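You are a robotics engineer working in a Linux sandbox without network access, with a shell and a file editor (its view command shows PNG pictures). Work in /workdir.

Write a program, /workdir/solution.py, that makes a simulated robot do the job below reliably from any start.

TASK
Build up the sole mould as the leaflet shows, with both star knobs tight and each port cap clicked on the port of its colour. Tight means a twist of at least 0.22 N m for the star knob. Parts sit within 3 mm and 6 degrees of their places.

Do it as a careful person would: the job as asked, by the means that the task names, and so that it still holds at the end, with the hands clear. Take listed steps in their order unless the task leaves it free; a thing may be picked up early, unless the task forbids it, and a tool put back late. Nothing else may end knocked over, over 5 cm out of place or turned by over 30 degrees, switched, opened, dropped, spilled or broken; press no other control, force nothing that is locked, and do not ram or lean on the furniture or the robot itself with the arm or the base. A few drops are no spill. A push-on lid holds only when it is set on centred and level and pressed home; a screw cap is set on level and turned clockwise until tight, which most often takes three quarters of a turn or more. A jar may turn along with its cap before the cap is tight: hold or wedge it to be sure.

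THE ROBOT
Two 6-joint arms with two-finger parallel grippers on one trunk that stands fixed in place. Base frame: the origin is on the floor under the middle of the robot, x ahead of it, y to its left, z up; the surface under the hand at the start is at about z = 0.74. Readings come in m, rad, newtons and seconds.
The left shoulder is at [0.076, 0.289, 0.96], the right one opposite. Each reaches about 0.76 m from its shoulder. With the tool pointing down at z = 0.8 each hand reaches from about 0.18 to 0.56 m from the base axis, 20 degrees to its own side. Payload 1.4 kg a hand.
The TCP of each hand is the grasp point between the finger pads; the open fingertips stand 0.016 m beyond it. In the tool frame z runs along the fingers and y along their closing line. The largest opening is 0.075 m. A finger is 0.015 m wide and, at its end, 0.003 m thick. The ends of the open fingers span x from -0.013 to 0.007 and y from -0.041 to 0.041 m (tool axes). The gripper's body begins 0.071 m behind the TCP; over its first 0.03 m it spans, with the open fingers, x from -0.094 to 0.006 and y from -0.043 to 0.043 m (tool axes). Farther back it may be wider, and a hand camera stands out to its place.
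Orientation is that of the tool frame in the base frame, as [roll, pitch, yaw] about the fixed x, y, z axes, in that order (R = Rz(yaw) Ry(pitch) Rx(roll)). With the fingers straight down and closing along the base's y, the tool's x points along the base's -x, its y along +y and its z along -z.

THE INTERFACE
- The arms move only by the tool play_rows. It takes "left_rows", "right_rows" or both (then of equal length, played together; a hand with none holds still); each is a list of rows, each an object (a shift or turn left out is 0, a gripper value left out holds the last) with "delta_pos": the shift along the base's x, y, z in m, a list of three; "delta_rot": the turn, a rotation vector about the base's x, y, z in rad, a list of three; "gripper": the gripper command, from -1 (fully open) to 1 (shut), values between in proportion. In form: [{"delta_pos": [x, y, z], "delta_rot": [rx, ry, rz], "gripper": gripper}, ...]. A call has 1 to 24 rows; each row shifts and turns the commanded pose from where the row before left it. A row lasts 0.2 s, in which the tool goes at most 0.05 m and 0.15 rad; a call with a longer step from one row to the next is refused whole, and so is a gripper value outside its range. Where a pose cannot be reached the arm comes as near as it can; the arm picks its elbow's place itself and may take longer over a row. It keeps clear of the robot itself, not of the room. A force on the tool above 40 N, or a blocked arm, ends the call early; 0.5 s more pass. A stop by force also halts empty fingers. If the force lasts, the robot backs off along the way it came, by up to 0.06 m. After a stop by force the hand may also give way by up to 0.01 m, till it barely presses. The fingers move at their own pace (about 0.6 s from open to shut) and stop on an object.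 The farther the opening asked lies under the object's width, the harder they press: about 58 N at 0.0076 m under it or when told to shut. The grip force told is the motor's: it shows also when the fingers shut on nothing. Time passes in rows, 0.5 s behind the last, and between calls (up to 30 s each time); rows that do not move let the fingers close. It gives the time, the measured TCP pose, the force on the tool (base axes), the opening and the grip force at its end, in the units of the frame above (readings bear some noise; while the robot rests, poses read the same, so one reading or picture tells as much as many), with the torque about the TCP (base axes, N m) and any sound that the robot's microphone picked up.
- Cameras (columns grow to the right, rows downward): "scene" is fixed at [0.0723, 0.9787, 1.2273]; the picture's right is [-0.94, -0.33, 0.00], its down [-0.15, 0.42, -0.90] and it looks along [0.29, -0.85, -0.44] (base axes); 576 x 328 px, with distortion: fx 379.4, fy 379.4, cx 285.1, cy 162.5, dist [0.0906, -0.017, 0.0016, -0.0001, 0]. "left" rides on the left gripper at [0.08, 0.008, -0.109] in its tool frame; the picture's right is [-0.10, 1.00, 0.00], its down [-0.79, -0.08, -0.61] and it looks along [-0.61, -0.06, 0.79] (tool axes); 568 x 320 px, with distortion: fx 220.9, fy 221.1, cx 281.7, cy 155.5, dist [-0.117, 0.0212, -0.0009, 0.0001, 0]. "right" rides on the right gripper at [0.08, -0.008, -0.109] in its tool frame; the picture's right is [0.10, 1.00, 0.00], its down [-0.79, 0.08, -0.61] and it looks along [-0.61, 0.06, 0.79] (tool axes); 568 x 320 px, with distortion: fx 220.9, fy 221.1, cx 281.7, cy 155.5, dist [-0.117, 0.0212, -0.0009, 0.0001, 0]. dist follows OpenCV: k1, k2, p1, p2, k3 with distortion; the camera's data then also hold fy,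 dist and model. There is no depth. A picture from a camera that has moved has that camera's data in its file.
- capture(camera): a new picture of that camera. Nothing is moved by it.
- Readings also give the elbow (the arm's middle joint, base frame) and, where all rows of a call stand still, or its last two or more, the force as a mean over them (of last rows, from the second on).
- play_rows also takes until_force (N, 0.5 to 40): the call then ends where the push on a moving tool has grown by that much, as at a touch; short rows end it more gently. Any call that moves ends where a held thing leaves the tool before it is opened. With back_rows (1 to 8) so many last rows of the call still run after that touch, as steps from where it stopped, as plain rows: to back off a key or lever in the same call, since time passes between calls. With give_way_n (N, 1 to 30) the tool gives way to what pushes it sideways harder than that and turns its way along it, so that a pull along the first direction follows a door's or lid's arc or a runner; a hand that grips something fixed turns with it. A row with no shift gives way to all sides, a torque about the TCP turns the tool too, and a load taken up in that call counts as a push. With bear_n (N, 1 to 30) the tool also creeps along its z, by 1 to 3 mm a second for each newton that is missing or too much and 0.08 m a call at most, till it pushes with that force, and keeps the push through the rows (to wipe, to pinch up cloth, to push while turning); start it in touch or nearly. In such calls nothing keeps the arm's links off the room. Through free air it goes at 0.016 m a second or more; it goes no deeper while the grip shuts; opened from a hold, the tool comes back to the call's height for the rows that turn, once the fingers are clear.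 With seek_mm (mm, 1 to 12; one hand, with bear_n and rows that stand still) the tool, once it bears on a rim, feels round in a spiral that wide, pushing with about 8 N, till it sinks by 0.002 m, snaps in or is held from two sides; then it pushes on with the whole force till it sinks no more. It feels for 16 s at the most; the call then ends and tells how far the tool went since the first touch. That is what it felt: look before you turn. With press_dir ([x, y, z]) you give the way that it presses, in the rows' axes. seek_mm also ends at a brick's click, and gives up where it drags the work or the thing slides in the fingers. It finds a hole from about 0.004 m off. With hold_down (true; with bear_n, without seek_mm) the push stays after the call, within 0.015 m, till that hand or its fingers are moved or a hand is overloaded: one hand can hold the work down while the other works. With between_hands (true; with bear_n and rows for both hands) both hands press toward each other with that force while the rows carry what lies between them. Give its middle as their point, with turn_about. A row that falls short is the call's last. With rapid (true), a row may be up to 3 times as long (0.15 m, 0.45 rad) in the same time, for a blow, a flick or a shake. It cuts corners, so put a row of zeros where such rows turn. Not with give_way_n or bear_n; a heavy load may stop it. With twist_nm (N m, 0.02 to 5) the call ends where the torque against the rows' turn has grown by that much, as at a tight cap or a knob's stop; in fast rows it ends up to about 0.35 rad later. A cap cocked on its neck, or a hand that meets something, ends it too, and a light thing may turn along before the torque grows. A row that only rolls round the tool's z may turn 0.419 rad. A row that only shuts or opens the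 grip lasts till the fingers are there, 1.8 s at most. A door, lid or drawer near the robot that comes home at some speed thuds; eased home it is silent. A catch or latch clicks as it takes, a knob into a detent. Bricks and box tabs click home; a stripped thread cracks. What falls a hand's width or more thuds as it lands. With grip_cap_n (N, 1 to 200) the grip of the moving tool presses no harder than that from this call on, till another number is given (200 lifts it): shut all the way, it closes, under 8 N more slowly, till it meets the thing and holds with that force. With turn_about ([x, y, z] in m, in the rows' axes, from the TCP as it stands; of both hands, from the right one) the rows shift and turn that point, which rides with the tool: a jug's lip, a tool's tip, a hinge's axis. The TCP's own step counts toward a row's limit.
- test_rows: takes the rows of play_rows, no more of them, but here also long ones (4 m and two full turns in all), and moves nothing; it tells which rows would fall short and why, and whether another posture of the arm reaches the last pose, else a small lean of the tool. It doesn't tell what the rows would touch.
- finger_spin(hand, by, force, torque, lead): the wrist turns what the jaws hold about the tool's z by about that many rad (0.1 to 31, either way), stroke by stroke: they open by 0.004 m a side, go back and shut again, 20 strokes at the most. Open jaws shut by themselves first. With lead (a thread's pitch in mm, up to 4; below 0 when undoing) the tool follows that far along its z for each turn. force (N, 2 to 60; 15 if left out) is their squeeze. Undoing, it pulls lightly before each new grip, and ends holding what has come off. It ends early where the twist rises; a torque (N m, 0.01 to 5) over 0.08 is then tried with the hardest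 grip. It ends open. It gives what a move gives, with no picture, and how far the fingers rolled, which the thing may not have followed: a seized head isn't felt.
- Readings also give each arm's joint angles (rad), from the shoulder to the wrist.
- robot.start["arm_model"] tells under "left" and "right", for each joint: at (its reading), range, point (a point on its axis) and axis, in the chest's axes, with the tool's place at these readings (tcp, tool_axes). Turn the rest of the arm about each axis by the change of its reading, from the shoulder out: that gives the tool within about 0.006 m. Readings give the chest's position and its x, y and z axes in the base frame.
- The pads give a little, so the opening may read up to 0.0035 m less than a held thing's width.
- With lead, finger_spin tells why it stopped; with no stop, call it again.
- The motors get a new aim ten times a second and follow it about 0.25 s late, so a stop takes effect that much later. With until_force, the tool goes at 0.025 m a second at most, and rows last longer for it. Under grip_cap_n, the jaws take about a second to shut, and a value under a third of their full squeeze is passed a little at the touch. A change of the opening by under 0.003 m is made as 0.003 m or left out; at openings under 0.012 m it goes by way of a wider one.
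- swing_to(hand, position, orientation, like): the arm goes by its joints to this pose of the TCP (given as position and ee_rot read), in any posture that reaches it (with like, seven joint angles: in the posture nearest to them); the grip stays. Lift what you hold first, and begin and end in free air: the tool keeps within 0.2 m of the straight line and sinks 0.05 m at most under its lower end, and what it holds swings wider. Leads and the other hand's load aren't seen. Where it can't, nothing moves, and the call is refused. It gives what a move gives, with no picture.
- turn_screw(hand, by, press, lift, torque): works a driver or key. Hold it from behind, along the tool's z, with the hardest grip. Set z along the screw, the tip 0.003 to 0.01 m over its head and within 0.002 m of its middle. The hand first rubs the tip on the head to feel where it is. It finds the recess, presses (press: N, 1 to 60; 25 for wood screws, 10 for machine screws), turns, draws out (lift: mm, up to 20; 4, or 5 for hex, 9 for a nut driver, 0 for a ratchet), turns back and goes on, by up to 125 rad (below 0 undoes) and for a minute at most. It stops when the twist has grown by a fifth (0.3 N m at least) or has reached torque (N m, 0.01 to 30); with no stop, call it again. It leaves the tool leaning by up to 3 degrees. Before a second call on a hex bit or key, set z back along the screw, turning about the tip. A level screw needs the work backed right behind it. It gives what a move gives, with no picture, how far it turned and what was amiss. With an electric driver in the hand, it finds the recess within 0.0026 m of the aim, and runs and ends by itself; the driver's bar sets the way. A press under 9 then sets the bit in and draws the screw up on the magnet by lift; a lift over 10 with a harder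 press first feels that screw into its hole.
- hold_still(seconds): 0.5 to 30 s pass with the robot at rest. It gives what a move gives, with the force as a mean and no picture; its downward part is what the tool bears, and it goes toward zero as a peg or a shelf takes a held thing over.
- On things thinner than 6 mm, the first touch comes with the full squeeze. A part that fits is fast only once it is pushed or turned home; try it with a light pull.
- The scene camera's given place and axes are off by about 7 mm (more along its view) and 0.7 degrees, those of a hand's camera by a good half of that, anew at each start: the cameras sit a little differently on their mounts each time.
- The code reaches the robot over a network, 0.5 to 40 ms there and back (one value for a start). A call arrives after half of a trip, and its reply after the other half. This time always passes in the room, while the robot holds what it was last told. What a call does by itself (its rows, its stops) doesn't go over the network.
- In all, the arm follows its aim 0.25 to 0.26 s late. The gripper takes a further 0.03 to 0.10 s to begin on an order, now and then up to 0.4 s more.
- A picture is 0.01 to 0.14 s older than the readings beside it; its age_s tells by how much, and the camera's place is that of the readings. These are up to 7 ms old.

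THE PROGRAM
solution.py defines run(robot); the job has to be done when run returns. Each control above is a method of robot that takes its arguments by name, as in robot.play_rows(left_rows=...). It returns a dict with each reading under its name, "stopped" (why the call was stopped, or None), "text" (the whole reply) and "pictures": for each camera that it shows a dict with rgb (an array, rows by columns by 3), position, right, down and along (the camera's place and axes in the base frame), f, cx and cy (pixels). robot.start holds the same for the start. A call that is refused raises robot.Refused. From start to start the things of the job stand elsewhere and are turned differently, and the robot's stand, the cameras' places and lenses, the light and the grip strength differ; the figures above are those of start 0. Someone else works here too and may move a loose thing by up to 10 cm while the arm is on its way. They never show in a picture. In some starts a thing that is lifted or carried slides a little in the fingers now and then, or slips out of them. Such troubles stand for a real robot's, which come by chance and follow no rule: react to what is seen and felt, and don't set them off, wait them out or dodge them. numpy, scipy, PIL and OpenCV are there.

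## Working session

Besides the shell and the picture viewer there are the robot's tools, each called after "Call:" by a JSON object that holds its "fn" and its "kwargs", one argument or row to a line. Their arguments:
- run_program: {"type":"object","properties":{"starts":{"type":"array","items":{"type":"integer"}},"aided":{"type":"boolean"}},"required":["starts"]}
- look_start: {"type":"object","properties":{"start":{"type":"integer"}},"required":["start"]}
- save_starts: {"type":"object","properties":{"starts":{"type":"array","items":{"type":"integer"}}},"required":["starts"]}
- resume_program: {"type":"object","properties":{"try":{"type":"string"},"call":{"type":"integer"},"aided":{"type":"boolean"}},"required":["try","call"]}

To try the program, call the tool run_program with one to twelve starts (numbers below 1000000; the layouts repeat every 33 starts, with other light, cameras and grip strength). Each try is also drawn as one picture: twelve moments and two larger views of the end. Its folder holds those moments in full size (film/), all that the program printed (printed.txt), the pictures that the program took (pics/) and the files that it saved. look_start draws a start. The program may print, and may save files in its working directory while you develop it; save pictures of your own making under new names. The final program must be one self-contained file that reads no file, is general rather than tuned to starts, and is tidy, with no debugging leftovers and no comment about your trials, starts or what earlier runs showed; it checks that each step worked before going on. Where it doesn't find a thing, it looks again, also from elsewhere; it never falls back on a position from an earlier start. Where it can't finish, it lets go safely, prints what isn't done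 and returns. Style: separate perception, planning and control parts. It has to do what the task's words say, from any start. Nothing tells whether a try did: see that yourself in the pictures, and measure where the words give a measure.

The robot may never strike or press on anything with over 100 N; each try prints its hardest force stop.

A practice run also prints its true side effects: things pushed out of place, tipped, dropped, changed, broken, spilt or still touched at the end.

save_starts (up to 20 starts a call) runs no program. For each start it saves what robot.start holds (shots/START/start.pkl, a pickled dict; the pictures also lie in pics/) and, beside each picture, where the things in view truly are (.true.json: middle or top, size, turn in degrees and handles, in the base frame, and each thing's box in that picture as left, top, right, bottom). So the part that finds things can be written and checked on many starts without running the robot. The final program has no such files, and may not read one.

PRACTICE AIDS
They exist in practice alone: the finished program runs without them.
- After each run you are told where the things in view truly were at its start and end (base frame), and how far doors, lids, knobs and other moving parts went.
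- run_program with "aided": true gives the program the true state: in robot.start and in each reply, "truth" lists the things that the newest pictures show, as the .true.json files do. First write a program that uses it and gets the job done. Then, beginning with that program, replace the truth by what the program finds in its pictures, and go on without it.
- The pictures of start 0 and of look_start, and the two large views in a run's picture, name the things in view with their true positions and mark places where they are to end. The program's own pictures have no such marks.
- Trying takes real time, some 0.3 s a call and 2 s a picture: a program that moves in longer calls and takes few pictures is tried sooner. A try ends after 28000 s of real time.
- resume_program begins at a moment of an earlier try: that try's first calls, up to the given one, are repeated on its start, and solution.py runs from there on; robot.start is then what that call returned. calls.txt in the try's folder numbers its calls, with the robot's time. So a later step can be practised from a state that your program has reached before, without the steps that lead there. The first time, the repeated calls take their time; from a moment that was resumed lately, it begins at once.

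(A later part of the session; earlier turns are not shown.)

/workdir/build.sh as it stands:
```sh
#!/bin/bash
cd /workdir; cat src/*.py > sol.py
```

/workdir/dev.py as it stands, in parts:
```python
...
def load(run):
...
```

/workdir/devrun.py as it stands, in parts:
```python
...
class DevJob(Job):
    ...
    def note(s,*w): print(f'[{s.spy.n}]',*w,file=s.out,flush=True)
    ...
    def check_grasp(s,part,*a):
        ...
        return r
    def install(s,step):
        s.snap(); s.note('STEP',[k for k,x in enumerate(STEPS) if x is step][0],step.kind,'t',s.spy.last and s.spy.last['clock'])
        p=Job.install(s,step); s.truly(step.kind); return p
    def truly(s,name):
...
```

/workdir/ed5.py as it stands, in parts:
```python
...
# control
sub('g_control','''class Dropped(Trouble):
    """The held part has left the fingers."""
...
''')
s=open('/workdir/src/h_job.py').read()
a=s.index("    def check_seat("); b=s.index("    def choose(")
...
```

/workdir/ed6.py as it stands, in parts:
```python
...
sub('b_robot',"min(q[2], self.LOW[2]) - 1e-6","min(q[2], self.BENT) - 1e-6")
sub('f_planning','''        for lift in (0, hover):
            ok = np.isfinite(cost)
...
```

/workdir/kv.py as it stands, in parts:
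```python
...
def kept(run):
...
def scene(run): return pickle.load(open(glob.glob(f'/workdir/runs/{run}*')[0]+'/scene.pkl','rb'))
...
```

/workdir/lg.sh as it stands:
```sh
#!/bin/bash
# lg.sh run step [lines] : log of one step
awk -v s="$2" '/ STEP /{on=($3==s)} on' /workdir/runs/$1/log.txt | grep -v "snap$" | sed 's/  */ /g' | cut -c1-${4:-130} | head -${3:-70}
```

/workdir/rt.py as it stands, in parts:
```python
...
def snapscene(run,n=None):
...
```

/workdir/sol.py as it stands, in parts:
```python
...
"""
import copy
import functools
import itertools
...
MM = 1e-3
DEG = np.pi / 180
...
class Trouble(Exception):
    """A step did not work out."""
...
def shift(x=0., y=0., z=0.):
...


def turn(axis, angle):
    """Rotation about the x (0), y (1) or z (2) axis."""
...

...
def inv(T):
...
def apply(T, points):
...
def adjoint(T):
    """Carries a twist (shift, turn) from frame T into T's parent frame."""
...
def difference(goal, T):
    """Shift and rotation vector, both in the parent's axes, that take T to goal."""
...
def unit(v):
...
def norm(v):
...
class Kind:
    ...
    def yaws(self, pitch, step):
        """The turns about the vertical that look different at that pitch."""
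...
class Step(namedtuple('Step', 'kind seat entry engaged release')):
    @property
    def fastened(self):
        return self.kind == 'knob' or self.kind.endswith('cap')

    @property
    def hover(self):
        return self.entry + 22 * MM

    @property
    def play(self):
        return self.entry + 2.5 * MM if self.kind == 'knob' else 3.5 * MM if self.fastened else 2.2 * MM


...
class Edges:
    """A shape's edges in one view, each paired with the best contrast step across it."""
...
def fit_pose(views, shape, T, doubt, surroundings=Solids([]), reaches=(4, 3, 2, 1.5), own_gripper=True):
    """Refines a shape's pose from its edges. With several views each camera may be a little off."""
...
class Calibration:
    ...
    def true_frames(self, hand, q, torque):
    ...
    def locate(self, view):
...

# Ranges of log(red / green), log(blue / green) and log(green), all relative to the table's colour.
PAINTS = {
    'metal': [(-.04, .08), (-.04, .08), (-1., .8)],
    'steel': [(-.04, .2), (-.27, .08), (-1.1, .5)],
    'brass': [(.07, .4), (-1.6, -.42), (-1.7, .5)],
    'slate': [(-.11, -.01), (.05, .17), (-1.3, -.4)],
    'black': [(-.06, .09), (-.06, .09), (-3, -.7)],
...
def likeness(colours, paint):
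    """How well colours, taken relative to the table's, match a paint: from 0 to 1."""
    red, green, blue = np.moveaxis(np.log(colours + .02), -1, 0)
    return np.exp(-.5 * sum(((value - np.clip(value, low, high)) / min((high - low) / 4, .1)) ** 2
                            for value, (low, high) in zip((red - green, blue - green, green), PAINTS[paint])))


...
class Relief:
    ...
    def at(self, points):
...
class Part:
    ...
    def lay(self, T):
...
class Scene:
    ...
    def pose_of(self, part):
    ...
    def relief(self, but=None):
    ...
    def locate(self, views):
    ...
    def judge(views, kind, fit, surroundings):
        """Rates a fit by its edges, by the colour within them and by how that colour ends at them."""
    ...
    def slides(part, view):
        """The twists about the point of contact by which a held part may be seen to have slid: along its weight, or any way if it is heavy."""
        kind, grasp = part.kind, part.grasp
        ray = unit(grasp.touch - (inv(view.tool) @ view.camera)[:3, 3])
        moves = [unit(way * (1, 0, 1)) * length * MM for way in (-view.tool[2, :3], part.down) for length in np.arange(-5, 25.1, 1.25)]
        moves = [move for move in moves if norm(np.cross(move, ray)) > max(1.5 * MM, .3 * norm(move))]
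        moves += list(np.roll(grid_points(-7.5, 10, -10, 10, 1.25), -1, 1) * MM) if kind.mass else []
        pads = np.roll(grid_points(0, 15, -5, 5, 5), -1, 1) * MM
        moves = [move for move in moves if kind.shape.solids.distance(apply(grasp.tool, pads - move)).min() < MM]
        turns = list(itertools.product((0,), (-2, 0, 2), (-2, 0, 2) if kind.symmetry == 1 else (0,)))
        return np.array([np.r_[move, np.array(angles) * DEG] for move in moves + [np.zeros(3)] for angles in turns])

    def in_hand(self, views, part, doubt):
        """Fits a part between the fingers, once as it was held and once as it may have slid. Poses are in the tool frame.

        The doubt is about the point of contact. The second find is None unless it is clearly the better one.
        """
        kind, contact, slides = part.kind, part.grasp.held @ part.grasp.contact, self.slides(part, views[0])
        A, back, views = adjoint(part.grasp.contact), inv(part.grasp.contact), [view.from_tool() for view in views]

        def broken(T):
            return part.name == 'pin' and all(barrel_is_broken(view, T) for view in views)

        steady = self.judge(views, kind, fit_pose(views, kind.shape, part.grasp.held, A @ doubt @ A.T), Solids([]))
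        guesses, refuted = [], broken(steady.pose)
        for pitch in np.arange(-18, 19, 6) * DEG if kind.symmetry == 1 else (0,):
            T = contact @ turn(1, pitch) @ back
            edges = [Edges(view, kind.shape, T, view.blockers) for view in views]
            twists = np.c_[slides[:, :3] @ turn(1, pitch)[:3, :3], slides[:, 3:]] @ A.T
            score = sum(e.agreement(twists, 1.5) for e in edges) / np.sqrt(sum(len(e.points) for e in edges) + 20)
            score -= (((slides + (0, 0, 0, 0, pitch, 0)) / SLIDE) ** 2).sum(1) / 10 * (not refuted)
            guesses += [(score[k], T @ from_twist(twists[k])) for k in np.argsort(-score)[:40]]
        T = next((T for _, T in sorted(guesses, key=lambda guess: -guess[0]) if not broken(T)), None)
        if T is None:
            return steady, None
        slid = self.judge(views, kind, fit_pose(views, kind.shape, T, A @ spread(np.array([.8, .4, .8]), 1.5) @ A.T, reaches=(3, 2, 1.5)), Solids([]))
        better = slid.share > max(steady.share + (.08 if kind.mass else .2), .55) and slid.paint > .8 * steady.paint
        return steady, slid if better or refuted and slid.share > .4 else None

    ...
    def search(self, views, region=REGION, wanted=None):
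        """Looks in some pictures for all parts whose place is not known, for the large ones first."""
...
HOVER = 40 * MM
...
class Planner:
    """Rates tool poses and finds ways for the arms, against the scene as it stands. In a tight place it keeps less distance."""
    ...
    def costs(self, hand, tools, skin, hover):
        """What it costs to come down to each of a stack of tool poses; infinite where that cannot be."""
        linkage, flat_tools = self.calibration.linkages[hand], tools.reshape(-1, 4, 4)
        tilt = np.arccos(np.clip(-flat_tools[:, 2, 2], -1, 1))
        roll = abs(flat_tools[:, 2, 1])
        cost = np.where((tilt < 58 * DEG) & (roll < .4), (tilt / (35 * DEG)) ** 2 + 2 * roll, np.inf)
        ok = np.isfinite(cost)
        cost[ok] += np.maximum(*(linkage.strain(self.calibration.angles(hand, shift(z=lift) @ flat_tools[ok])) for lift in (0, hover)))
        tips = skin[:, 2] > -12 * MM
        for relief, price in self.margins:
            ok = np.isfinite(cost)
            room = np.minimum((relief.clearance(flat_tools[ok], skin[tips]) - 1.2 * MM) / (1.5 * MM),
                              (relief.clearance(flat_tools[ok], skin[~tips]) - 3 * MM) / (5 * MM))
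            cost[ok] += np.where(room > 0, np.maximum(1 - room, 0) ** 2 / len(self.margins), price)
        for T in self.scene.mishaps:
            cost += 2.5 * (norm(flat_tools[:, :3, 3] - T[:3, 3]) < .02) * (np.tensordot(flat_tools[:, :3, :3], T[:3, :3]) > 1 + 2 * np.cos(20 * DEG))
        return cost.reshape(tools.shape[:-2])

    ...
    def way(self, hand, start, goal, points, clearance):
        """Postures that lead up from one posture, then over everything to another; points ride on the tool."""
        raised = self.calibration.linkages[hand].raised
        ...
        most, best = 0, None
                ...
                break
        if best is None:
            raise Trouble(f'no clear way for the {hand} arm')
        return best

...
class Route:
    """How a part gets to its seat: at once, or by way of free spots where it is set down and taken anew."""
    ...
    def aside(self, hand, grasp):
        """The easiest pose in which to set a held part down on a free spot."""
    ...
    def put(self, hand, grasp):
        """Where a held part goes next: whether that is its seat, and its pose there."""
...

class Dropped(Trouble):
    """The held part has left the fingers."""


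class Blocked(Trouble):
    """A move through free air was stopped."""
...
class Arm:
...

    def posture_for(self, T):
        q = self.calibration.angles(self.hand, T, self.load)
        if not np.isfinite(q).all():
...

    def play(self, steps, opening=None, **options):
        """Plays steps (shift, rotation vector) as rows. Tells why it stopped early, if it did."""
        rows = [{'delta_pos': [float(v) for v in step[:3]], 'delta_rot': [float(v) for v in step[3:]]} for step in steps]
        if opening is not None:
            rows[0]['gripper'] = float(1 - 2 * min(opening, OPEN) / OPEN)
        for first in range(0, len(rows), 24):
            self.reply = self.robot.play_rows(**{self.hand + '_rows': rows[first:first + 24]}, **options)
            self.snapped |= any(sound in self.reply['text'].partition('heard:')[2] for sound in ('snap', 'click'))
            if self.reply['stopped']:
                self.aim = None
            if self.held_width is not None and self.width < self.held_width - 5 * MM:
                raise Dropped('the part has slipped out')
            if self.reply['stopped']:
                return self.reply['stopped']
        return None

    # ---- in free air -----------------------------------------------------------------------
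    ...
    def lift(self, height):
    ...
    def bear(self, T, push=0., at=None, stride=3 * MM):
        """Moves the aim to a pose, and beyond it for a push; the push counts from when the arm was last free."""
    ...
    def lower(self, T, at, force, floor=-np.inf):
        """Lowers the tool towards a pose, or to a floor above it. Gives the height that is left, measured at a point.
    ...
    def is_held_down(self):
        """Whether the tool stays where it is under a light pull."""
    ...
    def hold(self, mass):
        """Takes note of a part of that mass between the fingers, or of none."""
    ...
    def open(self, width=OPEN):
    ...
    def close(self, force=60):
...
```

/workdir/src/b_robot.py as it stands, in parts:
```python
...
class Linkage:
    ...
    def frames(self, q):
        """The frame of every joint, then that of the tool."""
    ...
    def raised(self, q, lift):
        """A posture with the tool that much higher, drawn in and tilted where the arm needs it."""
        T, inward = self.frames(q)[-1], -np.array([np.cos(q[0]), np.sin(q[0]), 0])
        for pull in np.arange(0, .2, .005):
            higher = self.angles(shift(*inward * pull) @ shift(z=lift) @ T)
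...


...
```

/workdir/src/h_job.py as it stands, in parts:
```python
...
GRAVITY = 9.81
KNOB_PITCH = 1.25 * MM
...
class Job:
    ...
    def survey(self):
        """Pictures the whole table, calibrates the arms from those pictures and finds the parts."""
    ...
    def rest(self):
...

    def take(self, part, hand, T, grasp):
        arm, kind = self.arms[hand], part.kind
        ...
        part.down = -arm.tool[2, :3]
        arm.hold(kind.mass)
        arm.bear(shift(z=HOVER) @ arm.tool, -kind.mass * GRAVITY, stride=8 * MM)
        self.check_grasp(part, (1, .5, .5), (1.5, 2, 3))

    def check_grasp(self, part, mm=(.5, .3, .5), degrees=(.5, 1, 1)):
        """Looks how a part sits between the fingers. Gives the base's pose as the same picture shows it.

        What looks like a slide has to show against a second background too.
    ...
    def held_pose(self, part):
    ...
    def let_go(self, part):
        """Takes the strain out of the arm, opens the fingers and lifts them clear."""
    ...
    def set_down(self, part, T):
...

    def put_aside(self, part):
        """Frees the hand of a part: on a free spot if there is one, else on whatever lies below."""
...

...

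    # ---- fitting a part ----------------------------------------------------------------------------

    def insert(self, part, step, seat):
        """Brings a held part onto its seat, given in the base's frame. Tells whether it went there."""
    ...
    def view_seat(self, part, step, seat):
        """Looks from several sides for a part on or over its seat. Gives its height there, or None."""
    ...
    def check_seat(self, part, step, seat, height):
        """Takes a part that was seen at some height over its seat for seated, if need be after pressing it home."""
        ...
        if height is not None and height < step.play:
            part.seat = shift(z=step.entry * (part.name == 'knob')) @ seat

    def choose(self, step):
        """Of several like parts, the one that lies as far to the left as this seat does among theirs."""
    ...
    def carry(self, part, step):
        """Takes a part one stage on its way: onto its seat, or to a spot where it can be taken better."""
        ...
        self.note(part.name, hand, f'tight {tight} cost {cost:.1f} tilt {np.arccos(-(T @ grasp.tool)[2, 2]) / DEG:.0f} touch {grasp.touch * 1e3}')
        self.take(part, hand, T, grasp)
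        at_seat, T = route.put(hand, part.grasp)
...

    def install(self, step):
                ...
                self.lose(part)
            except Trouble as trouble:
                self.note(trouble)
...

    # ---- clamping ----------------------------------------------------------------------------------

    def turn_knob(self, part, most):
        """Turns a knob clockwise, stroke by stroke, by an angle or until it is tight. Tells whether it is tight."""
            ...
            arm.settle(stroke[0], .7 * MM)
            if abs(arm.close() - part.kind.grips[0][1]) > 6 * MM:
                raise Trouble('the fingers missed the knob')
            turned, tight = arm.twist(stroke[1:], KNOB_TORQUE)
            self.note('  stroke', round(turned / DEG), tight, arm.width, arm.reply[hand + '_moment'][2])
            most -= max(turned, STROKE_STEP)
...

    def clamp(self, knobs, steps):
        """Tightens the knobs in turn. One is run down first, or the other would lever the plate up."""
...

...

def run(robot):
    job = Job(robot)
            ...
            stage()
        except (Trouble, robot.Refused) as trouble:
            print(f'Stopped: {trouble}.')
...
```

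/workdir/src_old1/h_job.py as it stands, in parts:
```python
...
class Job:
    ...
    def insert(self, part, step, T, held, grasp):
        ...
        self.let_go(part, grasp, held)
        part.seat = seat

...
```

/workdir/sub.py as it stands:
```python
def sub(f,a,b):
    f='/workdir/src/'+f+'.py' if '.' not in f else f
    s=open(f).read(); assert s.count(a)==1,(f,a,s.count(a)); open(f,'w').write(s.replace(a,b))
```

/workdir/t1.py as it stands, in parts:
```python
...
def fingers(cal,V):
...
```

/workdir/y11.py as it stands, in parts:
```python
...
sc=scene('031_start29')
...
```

View /workdir/v/a.png

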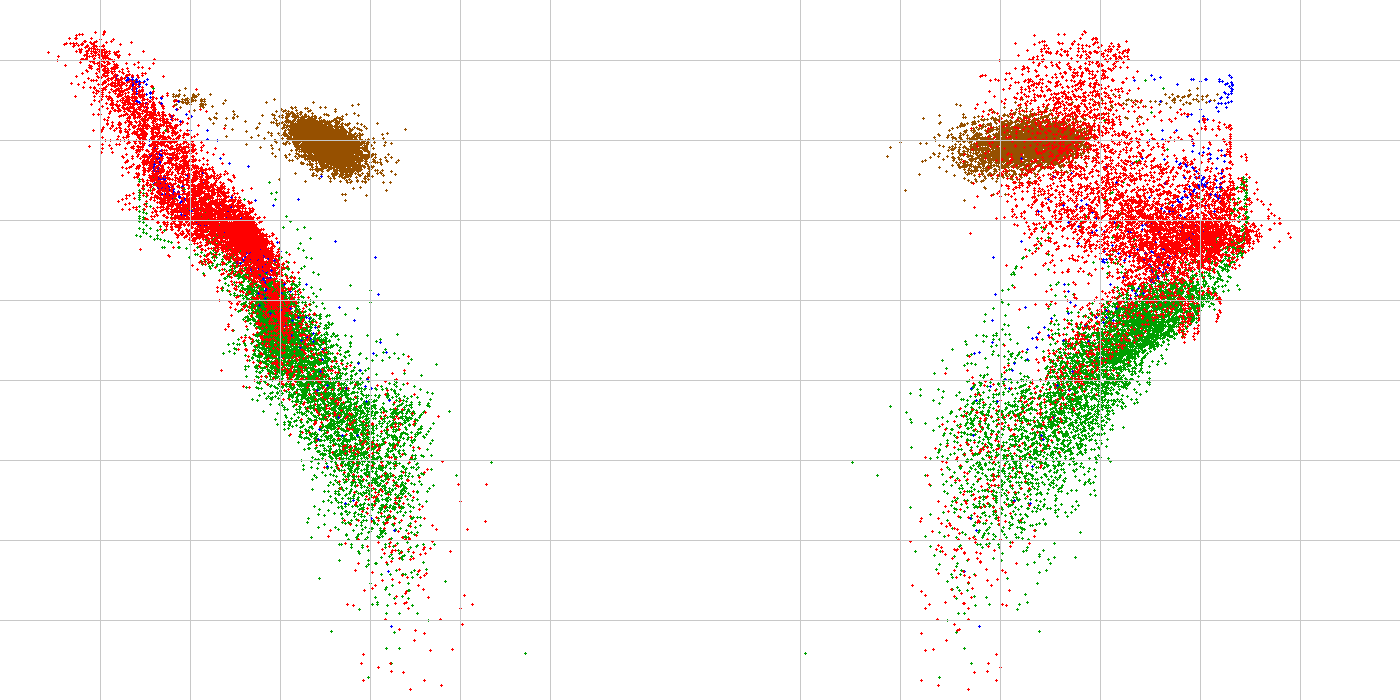

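```bash
cd /workdir && rm -rf src_old4 && cp -r src src_old4 && cat > e1.py <<'E'
from sub import sub
# brass
sub('e_scene',"""# Ranges of log(red / green), log(blue / green) and log(green), all relative to the table's colour.
""","""# Ranges of log(red / green), log(blue / green) and log(green), all relative to the table's colour.
# A fourth range, where there is one, tells yellow from brown.
""")
sub('e_scene',"""'brass': [(.07, .4), (-1.6, -.42), (-1.7, .5)],""","""'brass': [(.04, .4), (-1.6, -.3), (-1.7, .5), (-3, -.2)],""")
sub('e_scene',"""    return np.exp(-.5 * sum(((value - np.clip(value, low, high)) / min((high - low) / 4, .1)) ** 2
                            for value, (low, high) in zip((red - green, blue - green, green), PAINTS[paint])))""",
"""    values = red - green, blue - green, green, 3 * red + 2 * blue - 5 * green
    return np.exp(-.5 * sum(((value - np.clip(value, low, high)) / min((high - low) / 4, .1)) ** 2
                            for value, (low, high) in zip(values, PAINTS[paint])))""")
# rows
sub('g_control',"""        rows = [{'delta_pos': [float(v) for v in step[:3]], 'delta_rot': [float(v) for v in step[3:]]} for step in steps]
""","""        rows = [{'delta_pos': (step[:3] / count).tolist(), 'delta_rot': (step[3:] / count).tolist()} for step in steps
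                for count in [1 + int(max(norm(step[:3]) / .049, norm(step[3:]) / .148))] for _ in range(count)]
""")
# raising
sub('b_robot',"""        T, inward = self.frames(q)[-1], -np.array([np.cos(q[0]), np.sin(q[0]), 0])
""","""        *_, wrist, _, _, T = self.frames(q)
        inward = unit((self.origin + (.22, 0, 0) - wrist[:3, 3]) * (1, 1, 0))
""")
sub('f_planning',"""        if best is None:
            raise Trouble(f'no clear way for the {hand} arm')""","""        if best is None:
            self.scene.mishaps.append(self.calibration.true_frames(hand, goal, 0)[-1])
            raise Trouble(f'no clear way for the {hand} arm')""")
sub('f_planning',"""            cost += 2.5 * (norm(flat_tools[:, :3, 3] - T[:3, 3]) < .02) * (np.tensordot(flat_tools[:, :3, :3], T[:3, :3]) > 1 + 2 * np.cos(20 * DEG))
""","""            near = norm((flat_tools[:, :3, 3] - T[:3, 3]) * (1, 1, .25)) < .02
            cost += 2.5 * near * (np.tensordot(flat_tools[:, :3, :3], T[:3, :3]) > 1 + 2 * np.cos(20 * DEG))
""")
# knob in hand
sub('e_scene',"""MM) if kind.mass else []""","""MM) if kind.mass or kind.symmetry > 1 else []""")
sub('e_scene',"""        for pitch in np.arange(-18, 19, 6) * DEG if kind.symmetry == 1 else (0,):
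            T = contact @ turn(1, pitch) @ back
            edges = [Edges(view, kind.shape, T, view.blockers) for view in views]
            twists = np.c_[slides[:, :3] @ turn(1, pitch)[:3, :3], slides[:, 3:]] @ A.T
""","""        for pitch, spin in itertools.product(np.arange(-18, 19, 6) * DEG if kind.symmetry == 1 else (0,),
                                             kind.yaws(0, 9 * DEG) if kind.symmetry > 1 else (0,)):
            T = contact @ turn(1, pitch) @ back @ turn(2, spin)
            edges = [Edges(view, kind.shape, T, view.blockers) for view in views]
            twists = slides @ adjoint(inv(T) @ contact).T
""")
sub('e_scene',"""        slid = self.judge(views, kind, fit_pose(views, kind.shape, T, A @ spread""","""        A = adjoint(inv(T) @ contact)
        slid = self.judge(views, kind, fit_pose(views, kind.shape, T, A @ spread""")
E
python e1.py && ./build.sh && python y11.py | head -11; cat > y14.py <<'E'
from kv import *
from rt import snapscene
import os
for d in sorted(glob.glob('runs/029*')+glob.glob('runs/031*')):
    run=os.path.basename(d); V=pickle.load(open(d+'/kept.pkl','rb'))[3]; sc=snapscene(run); sc.locate(V)
    old={}
    for p in sc.parts:
        if p.name in('vent','sprue'): old[p.name]=p.spot; p.pose=None
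        elif p.pose is None: p.hand='left'
    sc.search(V); s=''
    for p in sc.parts:
        if p.name in old: s+=f" {p.name} {None if p.pose is None else 'new' if old[p.name] is None else round(norm(p.spot-old[p.name])*1e3,1)} "+str([f'{f.share:.2f}/{f.paint:.2f}' for k,f in sc.debug if k==p.name and f.share*f.paint>.1])
    print(run,s,flush=True)
E
python y14.py; cat y3.py | head -30; cat hs.py | head -30
```

```text
3.0482143169248306 left [ 0.2 -0.1  0.8] 144.806664867305
[-66.5  63.2  45.1  66.8   2.  -33.8]
0.0 0.016071438789367676 [-66.5  63.2  45.1  66.8   2.  -33.8]
0.02 0.036167144775390625 [-66.3  60.9  45.1  69.2   2.  -33.6]
0.04 0.05636638402938843 [-65.8  57.   47.8  70.3   2.  -33.1]
0.06 0.07646268606185913 [-65.5  55.3  46.5  73.4   2.1 -32.8]
0.08 0.09666168689727783 [-65.   52.2  47.6  75.4   2.1 -32.3]
0.1 0.11686056852340698 [-64.4  49.5  48.   77.7   2.2 -31.7]
0.12 -0.009215235710144043 [-63.8  47.2  47.7  80.5   2.2 -31.2]
0.14 0.011077523231506348 [-63.3  45.2  46.5  83.6   2.2 -30.6]
left [ -64.4   47.5   70.7   56.9    1.7 -112.2] [ 0.2 -0.1  0.8]
029_start10  vent 0.0 ['0.82/0.98'] sprue 0.0 ['0.87/1.00', '0.24/0.70', '0.75/0.17', '0.57/0.25', '0.74/0.18']
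029_start11  vent 0.0 ['0.86/0.98'] sprue 0.0 ['0.72/0.99']
029_start12  vent 0.1 ['0.70/0.97', '0.73/0.61'] sprue 0.0 ['0.50/0.92', '0.30/0.81']
029_start13  vent 0.0 ['0.74/0.99', '0.57/0.90'] sprue 0.0 ['0.83/1.00', '0.18/0.78', '0.52/0.22']
029_start16  vent 0.0 ['0.77/0.99', '0.49/0.49'] sprue 0.0 ['0.80/1.00', '0.21/0.77', '0.35/0.34', '0.55/0.20', '0.62/0.24']
029_start19  vent 0.0 ['0.79/0.98'] sprue 0.0 ['0.79/0.82', '0.30/0.74', '0.62/0.20', '0.63/0.19']
029_start20  vent 0.0 ['0.57/0.53', '0.83/0.96', '0.48/0.37'] sprue 0.0 ['0.91/1.00', '0.25/0.78', '0.32/0.83']
029_start7  vent 0.0 ['0.68/0.98'] sprue 0.0 ['0.72/1.00', '0.30/0.68', '0.72/0.14']
029_start8  vent 0.0 ['0.83/0.95'] sprue 0.0 ['0.86/0.97', '0.24/0.75', '0.74/0.20', '0.71/0.16']
029_start9  vent 0.1 ['0.81/0.99'] sprue 0.0 ['0.78/1.00', '0.32/0.62']
031_start15  vent new ['0.68/0.94', '0.67/0.82'] sprue 0.0 ['0.65/0.99', '0.25/0.57', '0.57/0.24', '0.74/0.30']
031_start17  vent 0.0 ['0.62/0.86', '0.81/0.91'] sprue 0.0 ['0.77/0.98', '0.32/0.66', '0.54/0.45', '0.63/0.34', '0.77/0.33', '0.69/0.98']
031_start19  vent 0.0 ['0.80/0.97', '0.74/0.29'] sprue 0.0 ['0.80/0.84', '0.24/0.73', '0.55/0.27', '0.66/0.23']
031_start2  vent 0.0 ['0.77/0.99'] sprue 0.0 ['0.89/1.00', '0.23/0.74', '0.68/0.26', '0.67/0.31', '0.78/0.28']
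031_start20  vent 0.0 ['0.83/0.96', '0.46/0.33'] sprue 0.0 ['0.88/1.00', '0.31/0.76']
031_start23  vent 0.0 ['0.78/1.00'] sprue 0.0 ['0.77/0.99']
031_start25  vent 0.3 ['0.90/0.96'] sprue 0.0 ['0.86/0.99']
031_start26  vent 0.3 ['0.55/0.97', '0.68/0.96'] sprue 0.0 ['0.90/1.00', '0.28/0.71', '0.54/0.89']
031_start29  vent 0.0 ['0.76/0.96'] sprue 0.0 ['0.84/1.00', '0.26/0.76', '0.69/0.15', '0.72/0.16']
031_start31  vent 0.4 ['0.72/0.90', '0.47/0.22'] sprue 0.3 ['0.72/0.99', '0.23/0.63', '0.29/0.83']
031_start6  vent 0.3 ['0.74/0.96', '0.28/0.59'] sprue 0.0 ['0.73/1.00', '0.39/0.69', '0.57/1.00']
031_start9  vent 0.1 ['0.84/0.99', '0.43/0.24'] sprue 0.1 ['0.77/1.00', '0.48/0.76']
from kv import *
S=pickle.load(open(sys.argv[1],'rb')); sc=Scene(None,[]); t=time.time(); n=0
for run,name,R in S:
    if len(sys.argv)>2 and name not in sys.argv[2:]: continue
    p=Part(name); kind=p.kind; p.grasp=Grasp(*R[0]['g0']); out=[]; bad=False; p.down=-R[0]['view'].tool[2,:3]
    for k,r in enumerate(R):
        v=r['view']; mm,dg=r['doubt'] or ((.5,.3,.5),(.5,1,1)); n+=1
        st,sl=sc.in_hand([v],p,spread(np.array(mm),np.array(dg))); tag=''
        if sl:
            tag='?'
            if k+1<len(R) and not kind.mass: st,sl=sc.in_hand([v,R[k+1]['view']],p,spread(np.array(mm),np.array(dg)))
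            if sl: tag='!'+str(show(difference(sl.pose@p.grasp.contact,p.grasp.held@p.grasp.contact))[[0,2,4]].round().astype(int))+f'{st.share:.1f}>{sl.share:.1f} '
        f=sl or st; p.grasp=p.grasp._replace(tool=inv(f.pose)); T=v.tool@f.pose; p.down=-v.tool[2,:3]
        e=v.tool[:3,:3].T@(r['centre']-apply(T,kind.middle))*1e3; dt=r['t']['tilt']-lean_of(T)/DEG
        bad|=(norm(e)>4 and k>0) or norm(e)>5 or abs(dt)>3.6 or '!' in tag; out.append(f"{r['n']}{tag}:{e[0]:.0f},{e[1]:.0f},{e[2]:.0f}/{dt:.0f}")
    if bad: print(run[4:],name,*out[:6])
print((time.time()-t)/n)
# builds a set of in-hand sequences with truth:  hs.py RUNS...
from kv import *
seqs=[]
for d in sorted(sum([glob.glob(f'runs/{r}*') for r in sys.argv[2:]],[])):
    run=d[5:]
    f=open(d+'/kept.pkl','rb'); K=[]
    while True:
        try: k=pickle.load(f)
        except EOFError: break
        if k[1] in('hand','truth','before'): K.append(k)
    cur=None
    for a,b in zip(K,K[1:]+[None]):
        if a[1]=='before': cur=[]; seqs.append((run,a[2],cur))
        if a[1]=='hand' and b and b[1]=='truth' and cur is not None: cur.append(dict(n=a[0],view=a[3][0],T=a[4],**b[4]))
seqs=[s for s in seqs if s[2]]
pickle.dump(seqs,open(sys.argv[1],'wb')); print(len(seqs),sum(len(s[2]) for s in seqs))
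for run,name,S in seqs:
    kind=KINDS[name]; out=[]; bad=False
    for r in S:
        e=r['view'].tool[:3,:3].T@(r['centre']-apply(r['T'],kind.middle))*1e3; dt=r['t']['tilt']-lean_of(r['T'])/DEG
        bad|=(norm(e)>3.2 and r is not S[0]) or norm(e)>5 or abs(dt)>2.6; out.append(f"{r['n']}:{e[0]:.0f},{e[1]:.0f},{e[2]:.0f}/{dt:.0f}")
    if bad: print(run[4:],name,*out[:9])
```

```bash
cd /workdir && python hs.py seq31.pkl 031 | cut -c1-170 | head -40; echo ----; python y3.py seq31.pkl | cut -c1-190
```

```text
247 835
start17 pin 439:-8,2,-6/-1 442:-2,0,2/3
start17 pin 520:0,1,1/0 525:-0,-0,0/-1 534:-6,2,-4/-0
start17 knob 1479:2,1,1/-0 1484:-1,0,3/2
start19 pin 396:-6,1,-6/-0 400:-1,1,0/2 403:-1,0,1/2
start19 pin 535:0,-2,-1/0 539:1,-1,-1/-1 542:1,-1,-1/-1 555:1,-1,-1/1 568:1,-0,-1/1 579:3,-2,-0/-0
start19 inner ring 811:1,-1,-2/-2 814:2,0,-3/1 817:1,1,-3/1 830:1,1,-1/-0 850:1,1,-4/1 858:1,1,-3/2 866:1,1,-4/2 873:1,0,-4/2 878:1,1,-2/2
start19 knob 1286:4,0,-2/-1 1291:3,1,-2/1 1294:3,0,-2/1
start2 pin 356:0,1,5/-1 364:1,4,-7/-0 368:1,-0,1/1
start2 pin 537:-5,-4,-7/1 542:-1,0,1/0 545:-1,-0,2/1
start2 knob 1005:0,3,-0/-1 1013:-5,-2,-4/1 1016:-1,0,1/1
start20 knob 1108:-2,-2,3/-3
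start20 knob 1135:-3,-0,1/-1 1138:-1,-2,3/-3 1142:-1,-3,4/-1
start20 blue cap 1583:-6,-4,-8/-1 1587:1,1,-1/-0
start23 vent 379:0,1,-1/1 383:2,0,-2/-0
start23 vent 417:1,-0,-0/1 426:-3,2,-2/-3
start23 pin 607:0,2,-1/0 611:2,0,-2/-0 618:-8,-0,-7/2
start23 blue cap 1699:-0,1,-0/1 1707:-4,-2,-3/2
start25 pin 432:-8,2,-4/-0 436:0,0,1/-0 443:-11,0,-4/1
start25 pin 596:-2,0,1/1 601:-1,-1,0/1 604:-2,-1,0/0 616:-3,-0,1/1 625:-3,-1,0/1
start25 inner ring 831:-0,1,-1/0 837:0,3,-0/-1 840:1,0,-0/-1 857:1,0,1/-0
start25 red cap 1623:1,1,-2/-1 1627:2,0,-3/1 1630:1,1,-2/2
start26 pin 545:1,-0,1/-1 554:-6,1,-7/0 562:-3,1,-5/-2
start26 red cap 1581:1,1,0/-1 1592:4,-3,-5/2
start26 blue cap 1683:-1,0,0/-2 1686:-0,0,-0/-3
start31 pin 561:-8,0,-9/0 565:0,0,-2/2 568:0,1,-3/1 580:1,-1,-2/2 592:0,-1,-2/3 603:0,0,-2/2
start31 pin 760:-3,-0,-5/0 764:0,-0,-0/1 767:0,-0,-1/2 779:1,-1,-1/3 789:-0,-0,-1/3 801:1,0,-2/3 813:-1,-0,-0/3 825:1,-0,-2/3 835:-0,0,-0/3
start31 plate 1070:-2,-0,2/-1 1073:-3,0,2/0
start6 pin 416:0,0,0/-0 426:-8,2,-6/1 430:0,-1,0/-0
start6 outer ring 567:-2,2,4/2 570:-0,-0,1/1 573:0,1,0/-1 589:-1,1,0/-0
----
start17 pin 439![-2 -2 -3]0.5>0.9 :-8,2,-6/-1 442:-2,-0,2/3
start17 pin 520:0,1,1/0 525:-0,-0,0/-1 534![ 0  0 -2]0.4>0.6 :-6,2,-4/-2
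start17 inner ring 676:1,0,-0/-1 681:0,-1,-1/0 684:-1,-0,-1/1 696:1,0,-1/0 703:0,-0,-0/0 710:0,0,-1/-0
start17 inner ring 871:-0,0,-0/-2 877![-2  4 -4]0.5>0.9 :1,-0,-2/-1 881:2,0,-1/1 897:1,1,-1/-0 904:0,0,-1/-0 911:1,-0,-1/0
start17 knob 1479:2,1,1/-0 1484![-2  2  2]0.5>0.8 :0,0,1/4
start19 pin 396?:-6,1,-6/-1 400:-1,1,0/2 403:-1,0,1/2
start19 inner ring 811:1,-1,-2/-2 814![-3  5 -6]0.4>0.8 :2,0,-3/1 817:1,1,-3/1 830![ 0 -1 -3]0.9>1.0 :1,1,-1/-0 850![-2  3 -3]0.5>0.8 :1,1,-4/1 858:1,1,-3/2
start19 blue cap 1732![-1 -4  0]0.2>1.0 :-1,0,-5/-3 1737:-1,0,1/-1
start2 pin 356:0,1,5/-1 364?:0,4,-4/1 368:-0,-0,4/-1
start2 pin 537?:-5,-4,-7/-2 542:-1,0,0/-2 545:-1,-0,1/-1
start2 knob 1005:0,3,-0/-1 1013![4 6 0]0.1>0.7 :-3,-2,-6/2 1016:1,0,-1/-0
start20 knob 999:-1,1,1/1 1003:-2,-1,0/1 1006:-1,-1,0/0 1024![ 3 -1  1]0.3>0.8 :-0,0,0/-1 1042:-1,0,0/-1 1058:-1,-0,1/-1
start20 knob 1135:-3,-0,1/-1 1138:-1,-2,3/-3 1142:-1,-3,4/-1
start20 blue cap 1583?:-6,-4,-8/-1 1587:1,1,-1/-1
start23 vent 417:1,-0,-0/1 426![0 0 3]0.5>0.8 :-3,2,-2/-3
start23 pin 607:0,2,-1/0 611:2,0,-2/-0 618![ 7  9 -2]0.6>0.5 :-15,-0,-17/-0
start23 blue cap 1699:-0,1,-0/1 1707![ 0 -1 -2]0.8>1.0 :-4,-2,-3/2
start25 pin 432![2 1 1]0.7>0.9 :-8,2,-4/-1 436:0,0,1/-1 443:-11,0,-4/0
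start26 pin 545:1,-0,1/-1 554![ 1  0 -2]0.9>0.9 :-3,1,-5/-1 562:-3,1,-5/-2
start26 red cap 1581:1,1,0/-1 1592![0 0 3]0.8>1.0 :4,-3,-5/3
start31 pin 561?:-8,0,-7/-1 565:0,-0,-0/-1 568:0,0,-1/0 580:1,-1,-0/-0 592:1,-1,-0/0 603:0,0,-1/-0
start31 pin 760?:-3,-0,-5/-0 764:0,-0,-0/1 767:0,-0,-1/2 779:1,-1,-1/3 789:-0,-0,-1/3 801:1,0,-2/3
start6 pin 416:0,0,0/-0 426?:-8,2,-6/1 430:0,-1,0/-0
start6 outer ring 567![ 1 -2 -3]0.2>0.7 :-2,2,4/2 570![-1  3 -1]0.6>0.9 :-0,-0,1/1 573:0,1,0/-1 589:-1,1,0/-0
start9 outer ring 674:-2,-0,1/-0 678![ 6 -2  0]0.2>0.7 :-0,-2,2/-0
start9 inner ring 753:1,2,-1/1 757![-2  2 -1]0.8>0.9 :0,1,-1/-1 761:1,0,-2/-0 780:-0,0,-1/0
0.04425217148786533
```

```bash
cd /workdir && cat > e2.py <<'E'
from sub import sub
sub('a_geometry',"import copy\n","import contextlib\nimport copy\n")
sub('g_control','''class Dropped(Trouble):
    """The held part has left the fingers."""


''','')
sub('g_control',"""            self.reply = self.robot.play_rows(**{self.hand + '_rows': rows[first:first + 24]}, **options)
""","""            try:
                self.reply = self.robot.play_rows(**{self.hand + '_rows': rows[first:first + 24]}, **options)
            except self.robot.Refused as refusal:
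                raise Trouble(f'a move was refused: {refusal}') from refusal
""")
sub('g_control',"""            if self.held_width is not None and self.width < self.held_width - 5 * MM:
                raise Dropped('the part has slipped out')
            if self.reply['stopped']:
                return self.reply['stopped']
        return None
""","""            self.check_hold()
            if self.reply['stopped']:
                return self.reply['stopped']
        return None

    def check_hold(self):
        if self.holds and (self.width < 2 * MM or 'left the tool' in (self.reply['stopped'] or '')):
            self.hold(None)
            raise Trouble('the part has slipped out')
        if self.holds and self.width < self.held_width - 5 * MM:
            self.hold(self.load)
            raise Trouble('the part has turned in the fingers')
""")
sub('g_control',"""    def posture_for(self, T):
""","""    @property
    def holds(self):
        return self.held_width is not None

    def posture_for(self, T):
""")
s=open('/workdir/src/h_job.py').read()
def cut(a,b,new):
    global s
    i=s.index(a); j=s.index(b,i); s=s[:i]+new+s[j:]
cut("    def put_aside(self, part):","    # ---- fitting a part",'''    def set_aside(self, part):
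        self.set_down(part, Route(Planner(self.scene, part), part).aside(part.hand, part.grasp))

    def set_below(self, part):
        T = self.held_pose(part)
        corners = apply(T, part.kind.corners)
        T = shift(z=(self.scene.relief().at(corners) - corners[:, 2]).max()) @ T
        self.arms[part.hand].lower(T @ part.grasp.tool, apply(T, part.kind.middle), lambda height: 0)
        self.let_go(part)

    def free_hand(self, part):
        """Puts a part on a free spot, or else on whatever lies below. If it has slipped out, takes note of where that was."""
        arm = self.arms[part.hand]
        for way in (self.set_aside, self.set_aside, self.set_below):
            if part.hand and arm.holds:
                with contextlib.suppress(Trouble):
                    way(part)
        if part.hand:
            spot = apply(self.held_pose(part), part.kind.middle)
            part.pose, part.hand, part.spot = None, None, np.r_[spot[:2], self.scene.relief().at(spot) + .01]
            arm.open(arm.width + 12 * MM)
            arm.lift(20 * MM)

''')
s=s.replace('''        arm.hold(kind.mass)
        arm.bear(shift(z=HOVER) @ arm.tool, -kind.mass * GRAVITY, stride=8 * MM)
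        self.check_grasp(part, (1, .5, .5), (1.5, 2, 3))
''','''        arm.hold(kind.mass)

    def pick_up(self, part):
        arm = self.arms[part.hand]
        arm.bear(shift(z=HOVER) @ arm.tool, -part.kind.mass * GRAVITY, stride=8 * MM)
        self.check_grasp(part, (1, .5, .5), (1.5, 2, 3))
''').replace("    def take(self, part, hand, T, grasp):","    def grip(self, part, hand, T, grasp):")
cut("        self.take(part, hand, T, grasp)","    # ---- clamping",'''        self.grip(part, hand, T, grasp)
        offset = difference(T, self.scene.base @ step.seat)[:3]
        if step.fastened and norm(offset[:2]) < 5 * MM and offset[2] < step.entry + 4 * MM and self.arms[hand].is_held_down():
            return self.leave_fastened(part, step, np.clip(offset[2], 0, step.entry))
        self.pick_up(part)
        at_seat, T = route.put(hand, part.grasp)
        if not at_seat:
            return self.set_down(part, T)
        seat = step.seat @ inv(route.seat) @ T
        if not self.insert(part, step, seat):
            raise Trouble(f'the {part.name} does not go in')
        if part.name == 'knob':
            return self.leave_fastened(part, step, step.entry)
        self.let_go(part)
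        return self.check_seat(part, step, seat, self.view_seat(part, step, seat))

    def leave_fastened(self, part, step, height):
        """Lets go of a part that has held against a pull. A knob may be that high up its stud."""
        self.let_go(part)
        part.seat = shift(z=height * (part.name == 'knob')) @ step.seat

    def install(self, part, step):
        """Seats a part, in as many stages and tries as it takes."""
        self.scene.mishaps, self.scene.voids = [], []
        for _ in range(12):
            try:
                if part.hand:
                    self.free_hand(part)
                self.locate(part, step)
                if part.seat is None:
                    self.carry(part, step)
            except Lost:
                raise
            except Trouble as trouble:
                self.note(trouble)
            if part.seat is not None:
                return
        raise Trouble(f'the {part.name} does not go onto its seat')

''')
s=s.replace("part.seat = shift(z=step.entry * (part.name == 'knob')) @ seat","part.seat = seat")
s=s.replace('''            if abs(arm.close() - part.kind.grips[0][1]) > 6 * MM:
                raise Trouble('the fingers missed the knob')
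''','''            if abs(arm.close() - part.kind.grips[0][1]) > 6 * MM:
                arm.open(opening)
                break
''')
cut("    def clamp(self, knobs, steps):","def run(robot)",'''    def screw_down(self, part, step, turns=None):
        """Gives a knob some turns, or else makes it tight on its collar. After a failure it is looked at and tried anew."""
        for _ in range(4):
            with contextlib.suppress(Trouble):
                tight = self.turn_knob(part, 2 * np.pi * (turns or 8))
                height = part.seat[2, 3] - step.seat[2, 3]
                self.note('knob', tight, round(height * 1e3, 1))
                if (height < step.entry - (turns - 1) * KNOB_PITCH) if turns else tight and height < step.play:
                    return
            part.lay(self.scene.pose_of(part))
            part.seat = None
            self.install(part, step)
        raise Trouble('a knob does not get tight')

    def clamp(self, first, second):
        """Tightens the knobs, each given with its step, in turn. One is run down first, or the other would lever the plate up."""
        self.screw_down(*second, turns=4.5)
        for knob in (first, second, first, second):
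            self.screw_down(*knob)

    # ---- the whole job -------------------------------------------------------------------------------

    def build(self):
        self.survey()
        while self.to_do:
            done = []
            for step in [step for step in self.to_do if step.kind == self.to_do[0].kind]:
                done.append((self.choose(step), step))
                self.install(*done[-1])
            if self.to_do[0].kind == 'knob':
                self.clamp(*done)
            del self.to_do[:len(done)]

    def stand_clear(self):
        for part in self.scene.parts:
            if part.hand:
                self.free_hand(part)
        if self.working:
            self.arms[self.working].open(self.arms[self.working].width + 10 * MM)
        self.rest()


''')
s=s.replace("        except (Trouble, robot.Refused) as trouble:","        except Trouble as trouble:")
open('/workdir/src/h_job.py','w').write(s)
sub('c_mould',"return self.entry + 2.5 * MM if self.kind == 'knob' else 3.5 * MM if self.fastened else 2.2 * MM","return 3.5 * MM if self.kind.endswith('cap') else 2.5 * MM if self.fastened else 2.2 * MM")
sub('devrun.py',"def install(s,step):","def install(s,part,step):")
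sub('devrun.py',"p=Job.install(s,step); s.truly(step.kind); return p","Job.install(s,part,step); s.truly(step.kind)")
E
python e2.py && ./build.sh && grep -n "Dropped\|put_aside\|\.lose(\|\.take(" src/*.py; for s in 31; do ./lg.sh 031_start$s 7 200 120 | grep -v "true-est" | head -75; done
```

```text
[736] STEP 7 pin t 804.5
[744] inspect pin ['0.58', '0.85'] paint 0.98 ends 0.0 lean 1 [ 0.3 -0.8 0.3]
[744] pin left tight False cost 5.5 tilt 38 touch [0. 0. 8.]
[748] before 0.77 paint 0.95 [ 0.7 1.3 -0. 0. -0. 0. ]
[750] at grasp [ 0.3 -0.3 -1. -0.1 -0.2 -0.1]
[751] width 0.0087 0.01
[760] in hand 2 0.94 p0.66 e0.0 [ 0.2 0. 0.2 0.1 -1.5 -0.2] base None
[764] in hand 1 0.96 p0.53 e0.0 [ 0. 0. 0.1 -0. -0.4 0. ] base [ 0.1 1. -0. ]
[767] in hand 1 1.00 p0.16 e0.0 [ 0.2 -0. 0.1 -0. 0. 0.1] base [-0. -0.1 0.1]
[771] over seat [-1. -0.9 1. -0. 0.3 -0.2]
[772] lower 0 N [ 3.5 1.7 15.9 0.1 -0.7 0. ] -3.2
[773] lower 0 N [ 3.5 0.6 15.2 0.1 -0.8 -0.1] -3.4
[774] lower 2 N [ 2.9 1.6 14.9 0.1 -0.9 0.3] -5.5
[775] lower 4 N [ 3.1 1.5 14.5 0.2 -0.9 0.3] -8.0
[775] fitted False 14.5
[779] in hand 1 1.00 p0.14 e0.0 [ 0.1 0. 0.2 0.1 -0.3 -0.2] base [ 0.1 -1. 0.2]
[780] over seat [ 3.1 1. 7.9 -0.1 -0.8 0.2]
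[781] lower 0 N [ 2.3 0.6 16.4 0.2 -0.2 0.2] 0.3
[782] lower 0 N [ 2.1 -0. 14.4 0.3 -0.4 0.1] -2.8
[783] lower 0 N [ 2.2 -0.4 14.3 0.2 -0.4 0.1] -3.9
[784] lower 2 N [ 2.1 -0.4 14. 0.2 -0.4 0.1] -5.8
[785] lower 4 N [ 1.8 -0.2 13.6 0.3 -0.2 -0.1] -8.4
[785] fitted False 13.6
[789] in hand 1 0.96 p0.25 e0.0 [ 0. 0. 0.1 0. -0.2 -0. ] base [ 0.1 0.4 -0. ]
[793] over seat [-0.3 1.2 2.9 0.1 0. 0.2]
[794] lower 0 N [ 0.4 1.4 15.1 -0.1 -0.1 -0.2] -2.0
[795] lower 0 N [ 0.3 0.4 14.5 -0.1 -0. -0.3] -3.9
[796] lower 2 N [ 0.3 0.8 14.3 -0.2 0.1 -0.1] -6.1
[797] lower 4 N [ 0.3 1.9 13.7 -0.3 0.2 0.3] -8.3
[797] fitted False 13.7
[801] in hand 1 0.92 p0.23 e0.0 [-0. 0. -0. 0. -0.1 -0. ] base [ 0. -0.7 0.2]
[805] over seat [ 0.6 -0.1 0.7 0. -0. 0.2]
[806] lower 0 N [ 3.4 0.9 14.7 -0. -0.7 0.3] -2.5
[807] lower 0 N [ 3.4 1. 14.6 -0. -0.7 0.4] -3.6
[808] lower 2 N [ 3.2 0.3 14. -0. -0.4 0.1] -5.5
[809] lower 4 N [ 3.3 0.4 14. -0. -0.5 0.1] -8.3
[809] fitted False 14.0
[813] in hand 1 0.96 p0.19 e0.0 [ 0.1 0. -0. 0. 0.1 -0. ] base [-0.1 0.7 0.1]
[817] over seat [-0.2 -0.5 2. 0. 0.1 -0. ]
[818] lower 0 N [ 1.3 -0.2 14.7 0.1 -0.1 -0. ] -2.2
[819] lower 0 N [ 1.4 -0.1 14.5 0.1 -0.2 0. ] -4.0
[820] lower 2 N [ 1.5 1. 14.4 -0.2 -0.2 0.3] -5.9
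[821] lower 4 N [ 1.2 0.6 13.9 -0.6 -0.3 0.2] -7.9
[821] fitted False 13.9
[825] in hand 1 0.96 p0.40 e0.0 [-0.1 0. 0. 0. -0.3 -0.1] base [ 0.1 -0.9 0.1]
[826] over seat [ 0.5 2.2 7.3 0.1 -0.3 0.1]
[827] lower 0 N [ 0.9 -0.2 17.7 0.2 -0.5 -0.1] -0.6
[828] lower 0 N [ 1.4 -0.1 14.6 0.2 -0.5 -0. ] -2.1
[829] lower 0 N [ 1.5 0. 14.5 0.2 -0.5 -0.1] -3.9
[830] lower 2 N [ 1.5 0.2 14.1 0.1 -0.2 0.1] -5.8
[831] lower 4 N [ 1.3 0.1 13.8 0.2 -0.1 0. ] -8.4
[831] fitted False 13.8
[835] in hand 1 1.00 p0.44 e0.0 [ 0.1 0. -0. -0. 0.2 0. ] base [0.1 1. 0.3]
[839] over seat [ 1.8 0.6 2.6 0. -0.4 -0.1]
[840] lower 0 N [ 0.8 -0.2 14.5 0. -0.1 0.3] -1.5
[841] lower 0 N [ 1. -0.1 14.2 0. -0.1 0.3] -3.8
[842] lower 2 N [ 1.3 0.8 13.7 0. 0.1 0.3] -6.0
[843] lower 4 N [ 0.8 0.3 13.4 0.1 -0. 0.4] -8.4
[843] fitted False 13.4
[847] in hand 1 0.93 p0.44 e0.0 [-0. -0. -0. -0. 0. 0.1] base [-0. 0.1 0.2]
[848] over seat [ 0.8 -0.7 7.2 0.1 -0.5 -0.2]
[849] lower 0 N [ 1.7 0.1 18.9 0.1 -0.5 0.1] -1.3
[850] lower 0 N [ 2.9 0.4 14.3 0.2 -0.6 0.3] -1.1
[851] lower 0 N [ 3.3 -0.1 14.4 0.2 -0.6 0. ] -3.9
[852] lower 2 N [ 3.2 -0.1 14.2 0.2 -0.4 0.1] -5.8
[853] lower 4 N [ 3. 0.1 13.6 0.1 -0.3 0.3] -8.0
[853] fitted False 13.6
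[857] in hand 1 0.96 p0.38 e0.0 [ 0.1 -0. -0. -0. 0.2 0. ] base [ 0.1 -0.8 -0. ]
[861] over seat [-1. 0.4 2.6 -0.1 0.1 -0.2]
[862] lower 0 N [-0.3 -0.4 14.4 -0.2 0.3 0.5] -1.6
[863] lower 0 N [-0.2 -0.9 14.2 -0.1 0.3 0.6] -3.9
[864] lower 2 N [-0.3 -0.3 13.9 -0.3 0.2 0.6] -5.7
[865] lower 4 N [-0.5 -0.8 13.6 -0.3 0.2 0.5] -8.3
[865] fitted False 13.6
[869] in hand 1 1.00 p0.26 e0.0 [ 0. 0. -0. -0. -0.1 0.1] base [ 0.2 -0.4 -0.1]
```

```bash
cd /workdir && ./lg.sh 031_start31 7 200 120 | tail -n +86 | grep -v "lower [024] N" | head -50;  ./lg.sh 031_start31 7 200 120 | grep true-est | head -9; python kv.py 031_start31 767 801 835 b f
```

```text
[869] in hand 1 1.00 p0.26 e0.0 [ 0. 0. -0. -0. -0.1 0.1] base [ 0.2 -0.4 -0.1]
[869] true-est (tool axes) [ 0.6 0.1 -1.2] tilt 3 est 0.2
[873] over seat [ 0.3 -0.3 3. 0.1 -0. -0. ]
[877] fitted False 14.1
[879] the pin does not go in
[884] in hand 1 1.00 p0.65 e0.0 [-0.2 -0. -0.3 -0.1 0.3 0.2] base [-0.6 -0.4 0.1]
[884] true-est (tool axes) [ 0.6 1.4 -1.1] tilt 3 est 1.0
[898] inspect pin ['0.84', '0.62'] paint 0.93 ends 0.0 lean 0 [-1.4 -0.8 -0. ]
[898] pin left tight False cost 0.0 tilt 0 touch [0. 0. 3.]
[901] before 0.85 paint 0.98 [-0.1 0.3 -0.1 -0.1 -0. 0. ]
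[904] at grasp [ 0.4 -0.1 -1.2 0.1 -0. -0.3]
[905] width 0.0087 0.01
[909] in hand 1 1.00 p0.87 e0.0 [-1.1 0.1 -0.2 0. -0.8 -0. ] base None
[909] true-est (tool axes) [1.6 1.4 0.1] tilt 1 est 0.2
[912] in hand 1 0.64 p0.93 e0.0 [-0.1 0.1 -0. -0. -0. -0. ] base [0.4 0.6 0.3]
[912] true-est (tool axes) [ 1.1 -0.9 -0.2] tilt 1 est 0.9
[915] in hand 1 0.86 p0.90 e0.0 [-0. -0. -0. 0.2 -0. 0. ] base [-0.1 0. -0.1]
[915] true-est (tool axes) [ 1.4 -0.5 -1.2] tilt 0 est 0.4
[919] over seat [ 0.1 -0.6 3.3 0.1 0.1 -0. ]
[923] fitted False 14.3
[927] in hand 1 0.93 p0.71 e0.0 [-0. -0. -0. 0.1 -0. 0. ] base [ 0.3 -1. 0.1]
[927] true-est (tool axes) [ 2.3 -0.3 -0.3] tilt 1 est 0.2
[931] over seat [ 0. 0.8 2.9 0. -0.2 0.1]
[935] fitted True -1.2
[944] on seat 2 0.62 paint 0.97 ends 0.0 height -0.2
[945] TRUE pin [ 80.6 -42.6 13. ] z [-16. 42.] tilt 0 yaw -300.0
[945] TRUE pin [-79.8 -42.5 13. ] z [-16. 42.] tilt 0 yaw -285.0
[945] TRUE pin [80. 41.5 13. ] z [-16. 42.] tilt 0 yaw -284.0
[945] TRUE pin [-79.5 41.8 13. ] z [-16. 42.] tilt 0 yaw -299.0
[760] true-est (tool axes) [ 0.5 -0.6 -1.1] tilt 1 est 0.9
[764] true-est (tool axes) [ 0.2 -0.4 -0.4] tilt 2 est 0.6
[767] true-est (tool axes) [ 0.5 -0.2 -0.7] tilt 2 est 0.2
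[779] true-est (tool axes) [ 0.9 -0.5 -1.4] tilt 3 est 0.2
[789] true-est (tool axes) [-0.4 -0.1 -0.6] tilt 3 est 0.2
[801] true-est (tool axes) [ 1.3 0.5 -2. ] tilt 3 est 0.3
[813] true-est (tool axes) [-0.7 -0.1 -0.3] tilt 3 est 0.3
[825] true-est (tool axes) [ 0.9 -0.2 -1.7] tilt 3 est 0.4
[835] true-est (tool axes) [-0.3 0.2 -0.1] tilt 3 est 0.4
```

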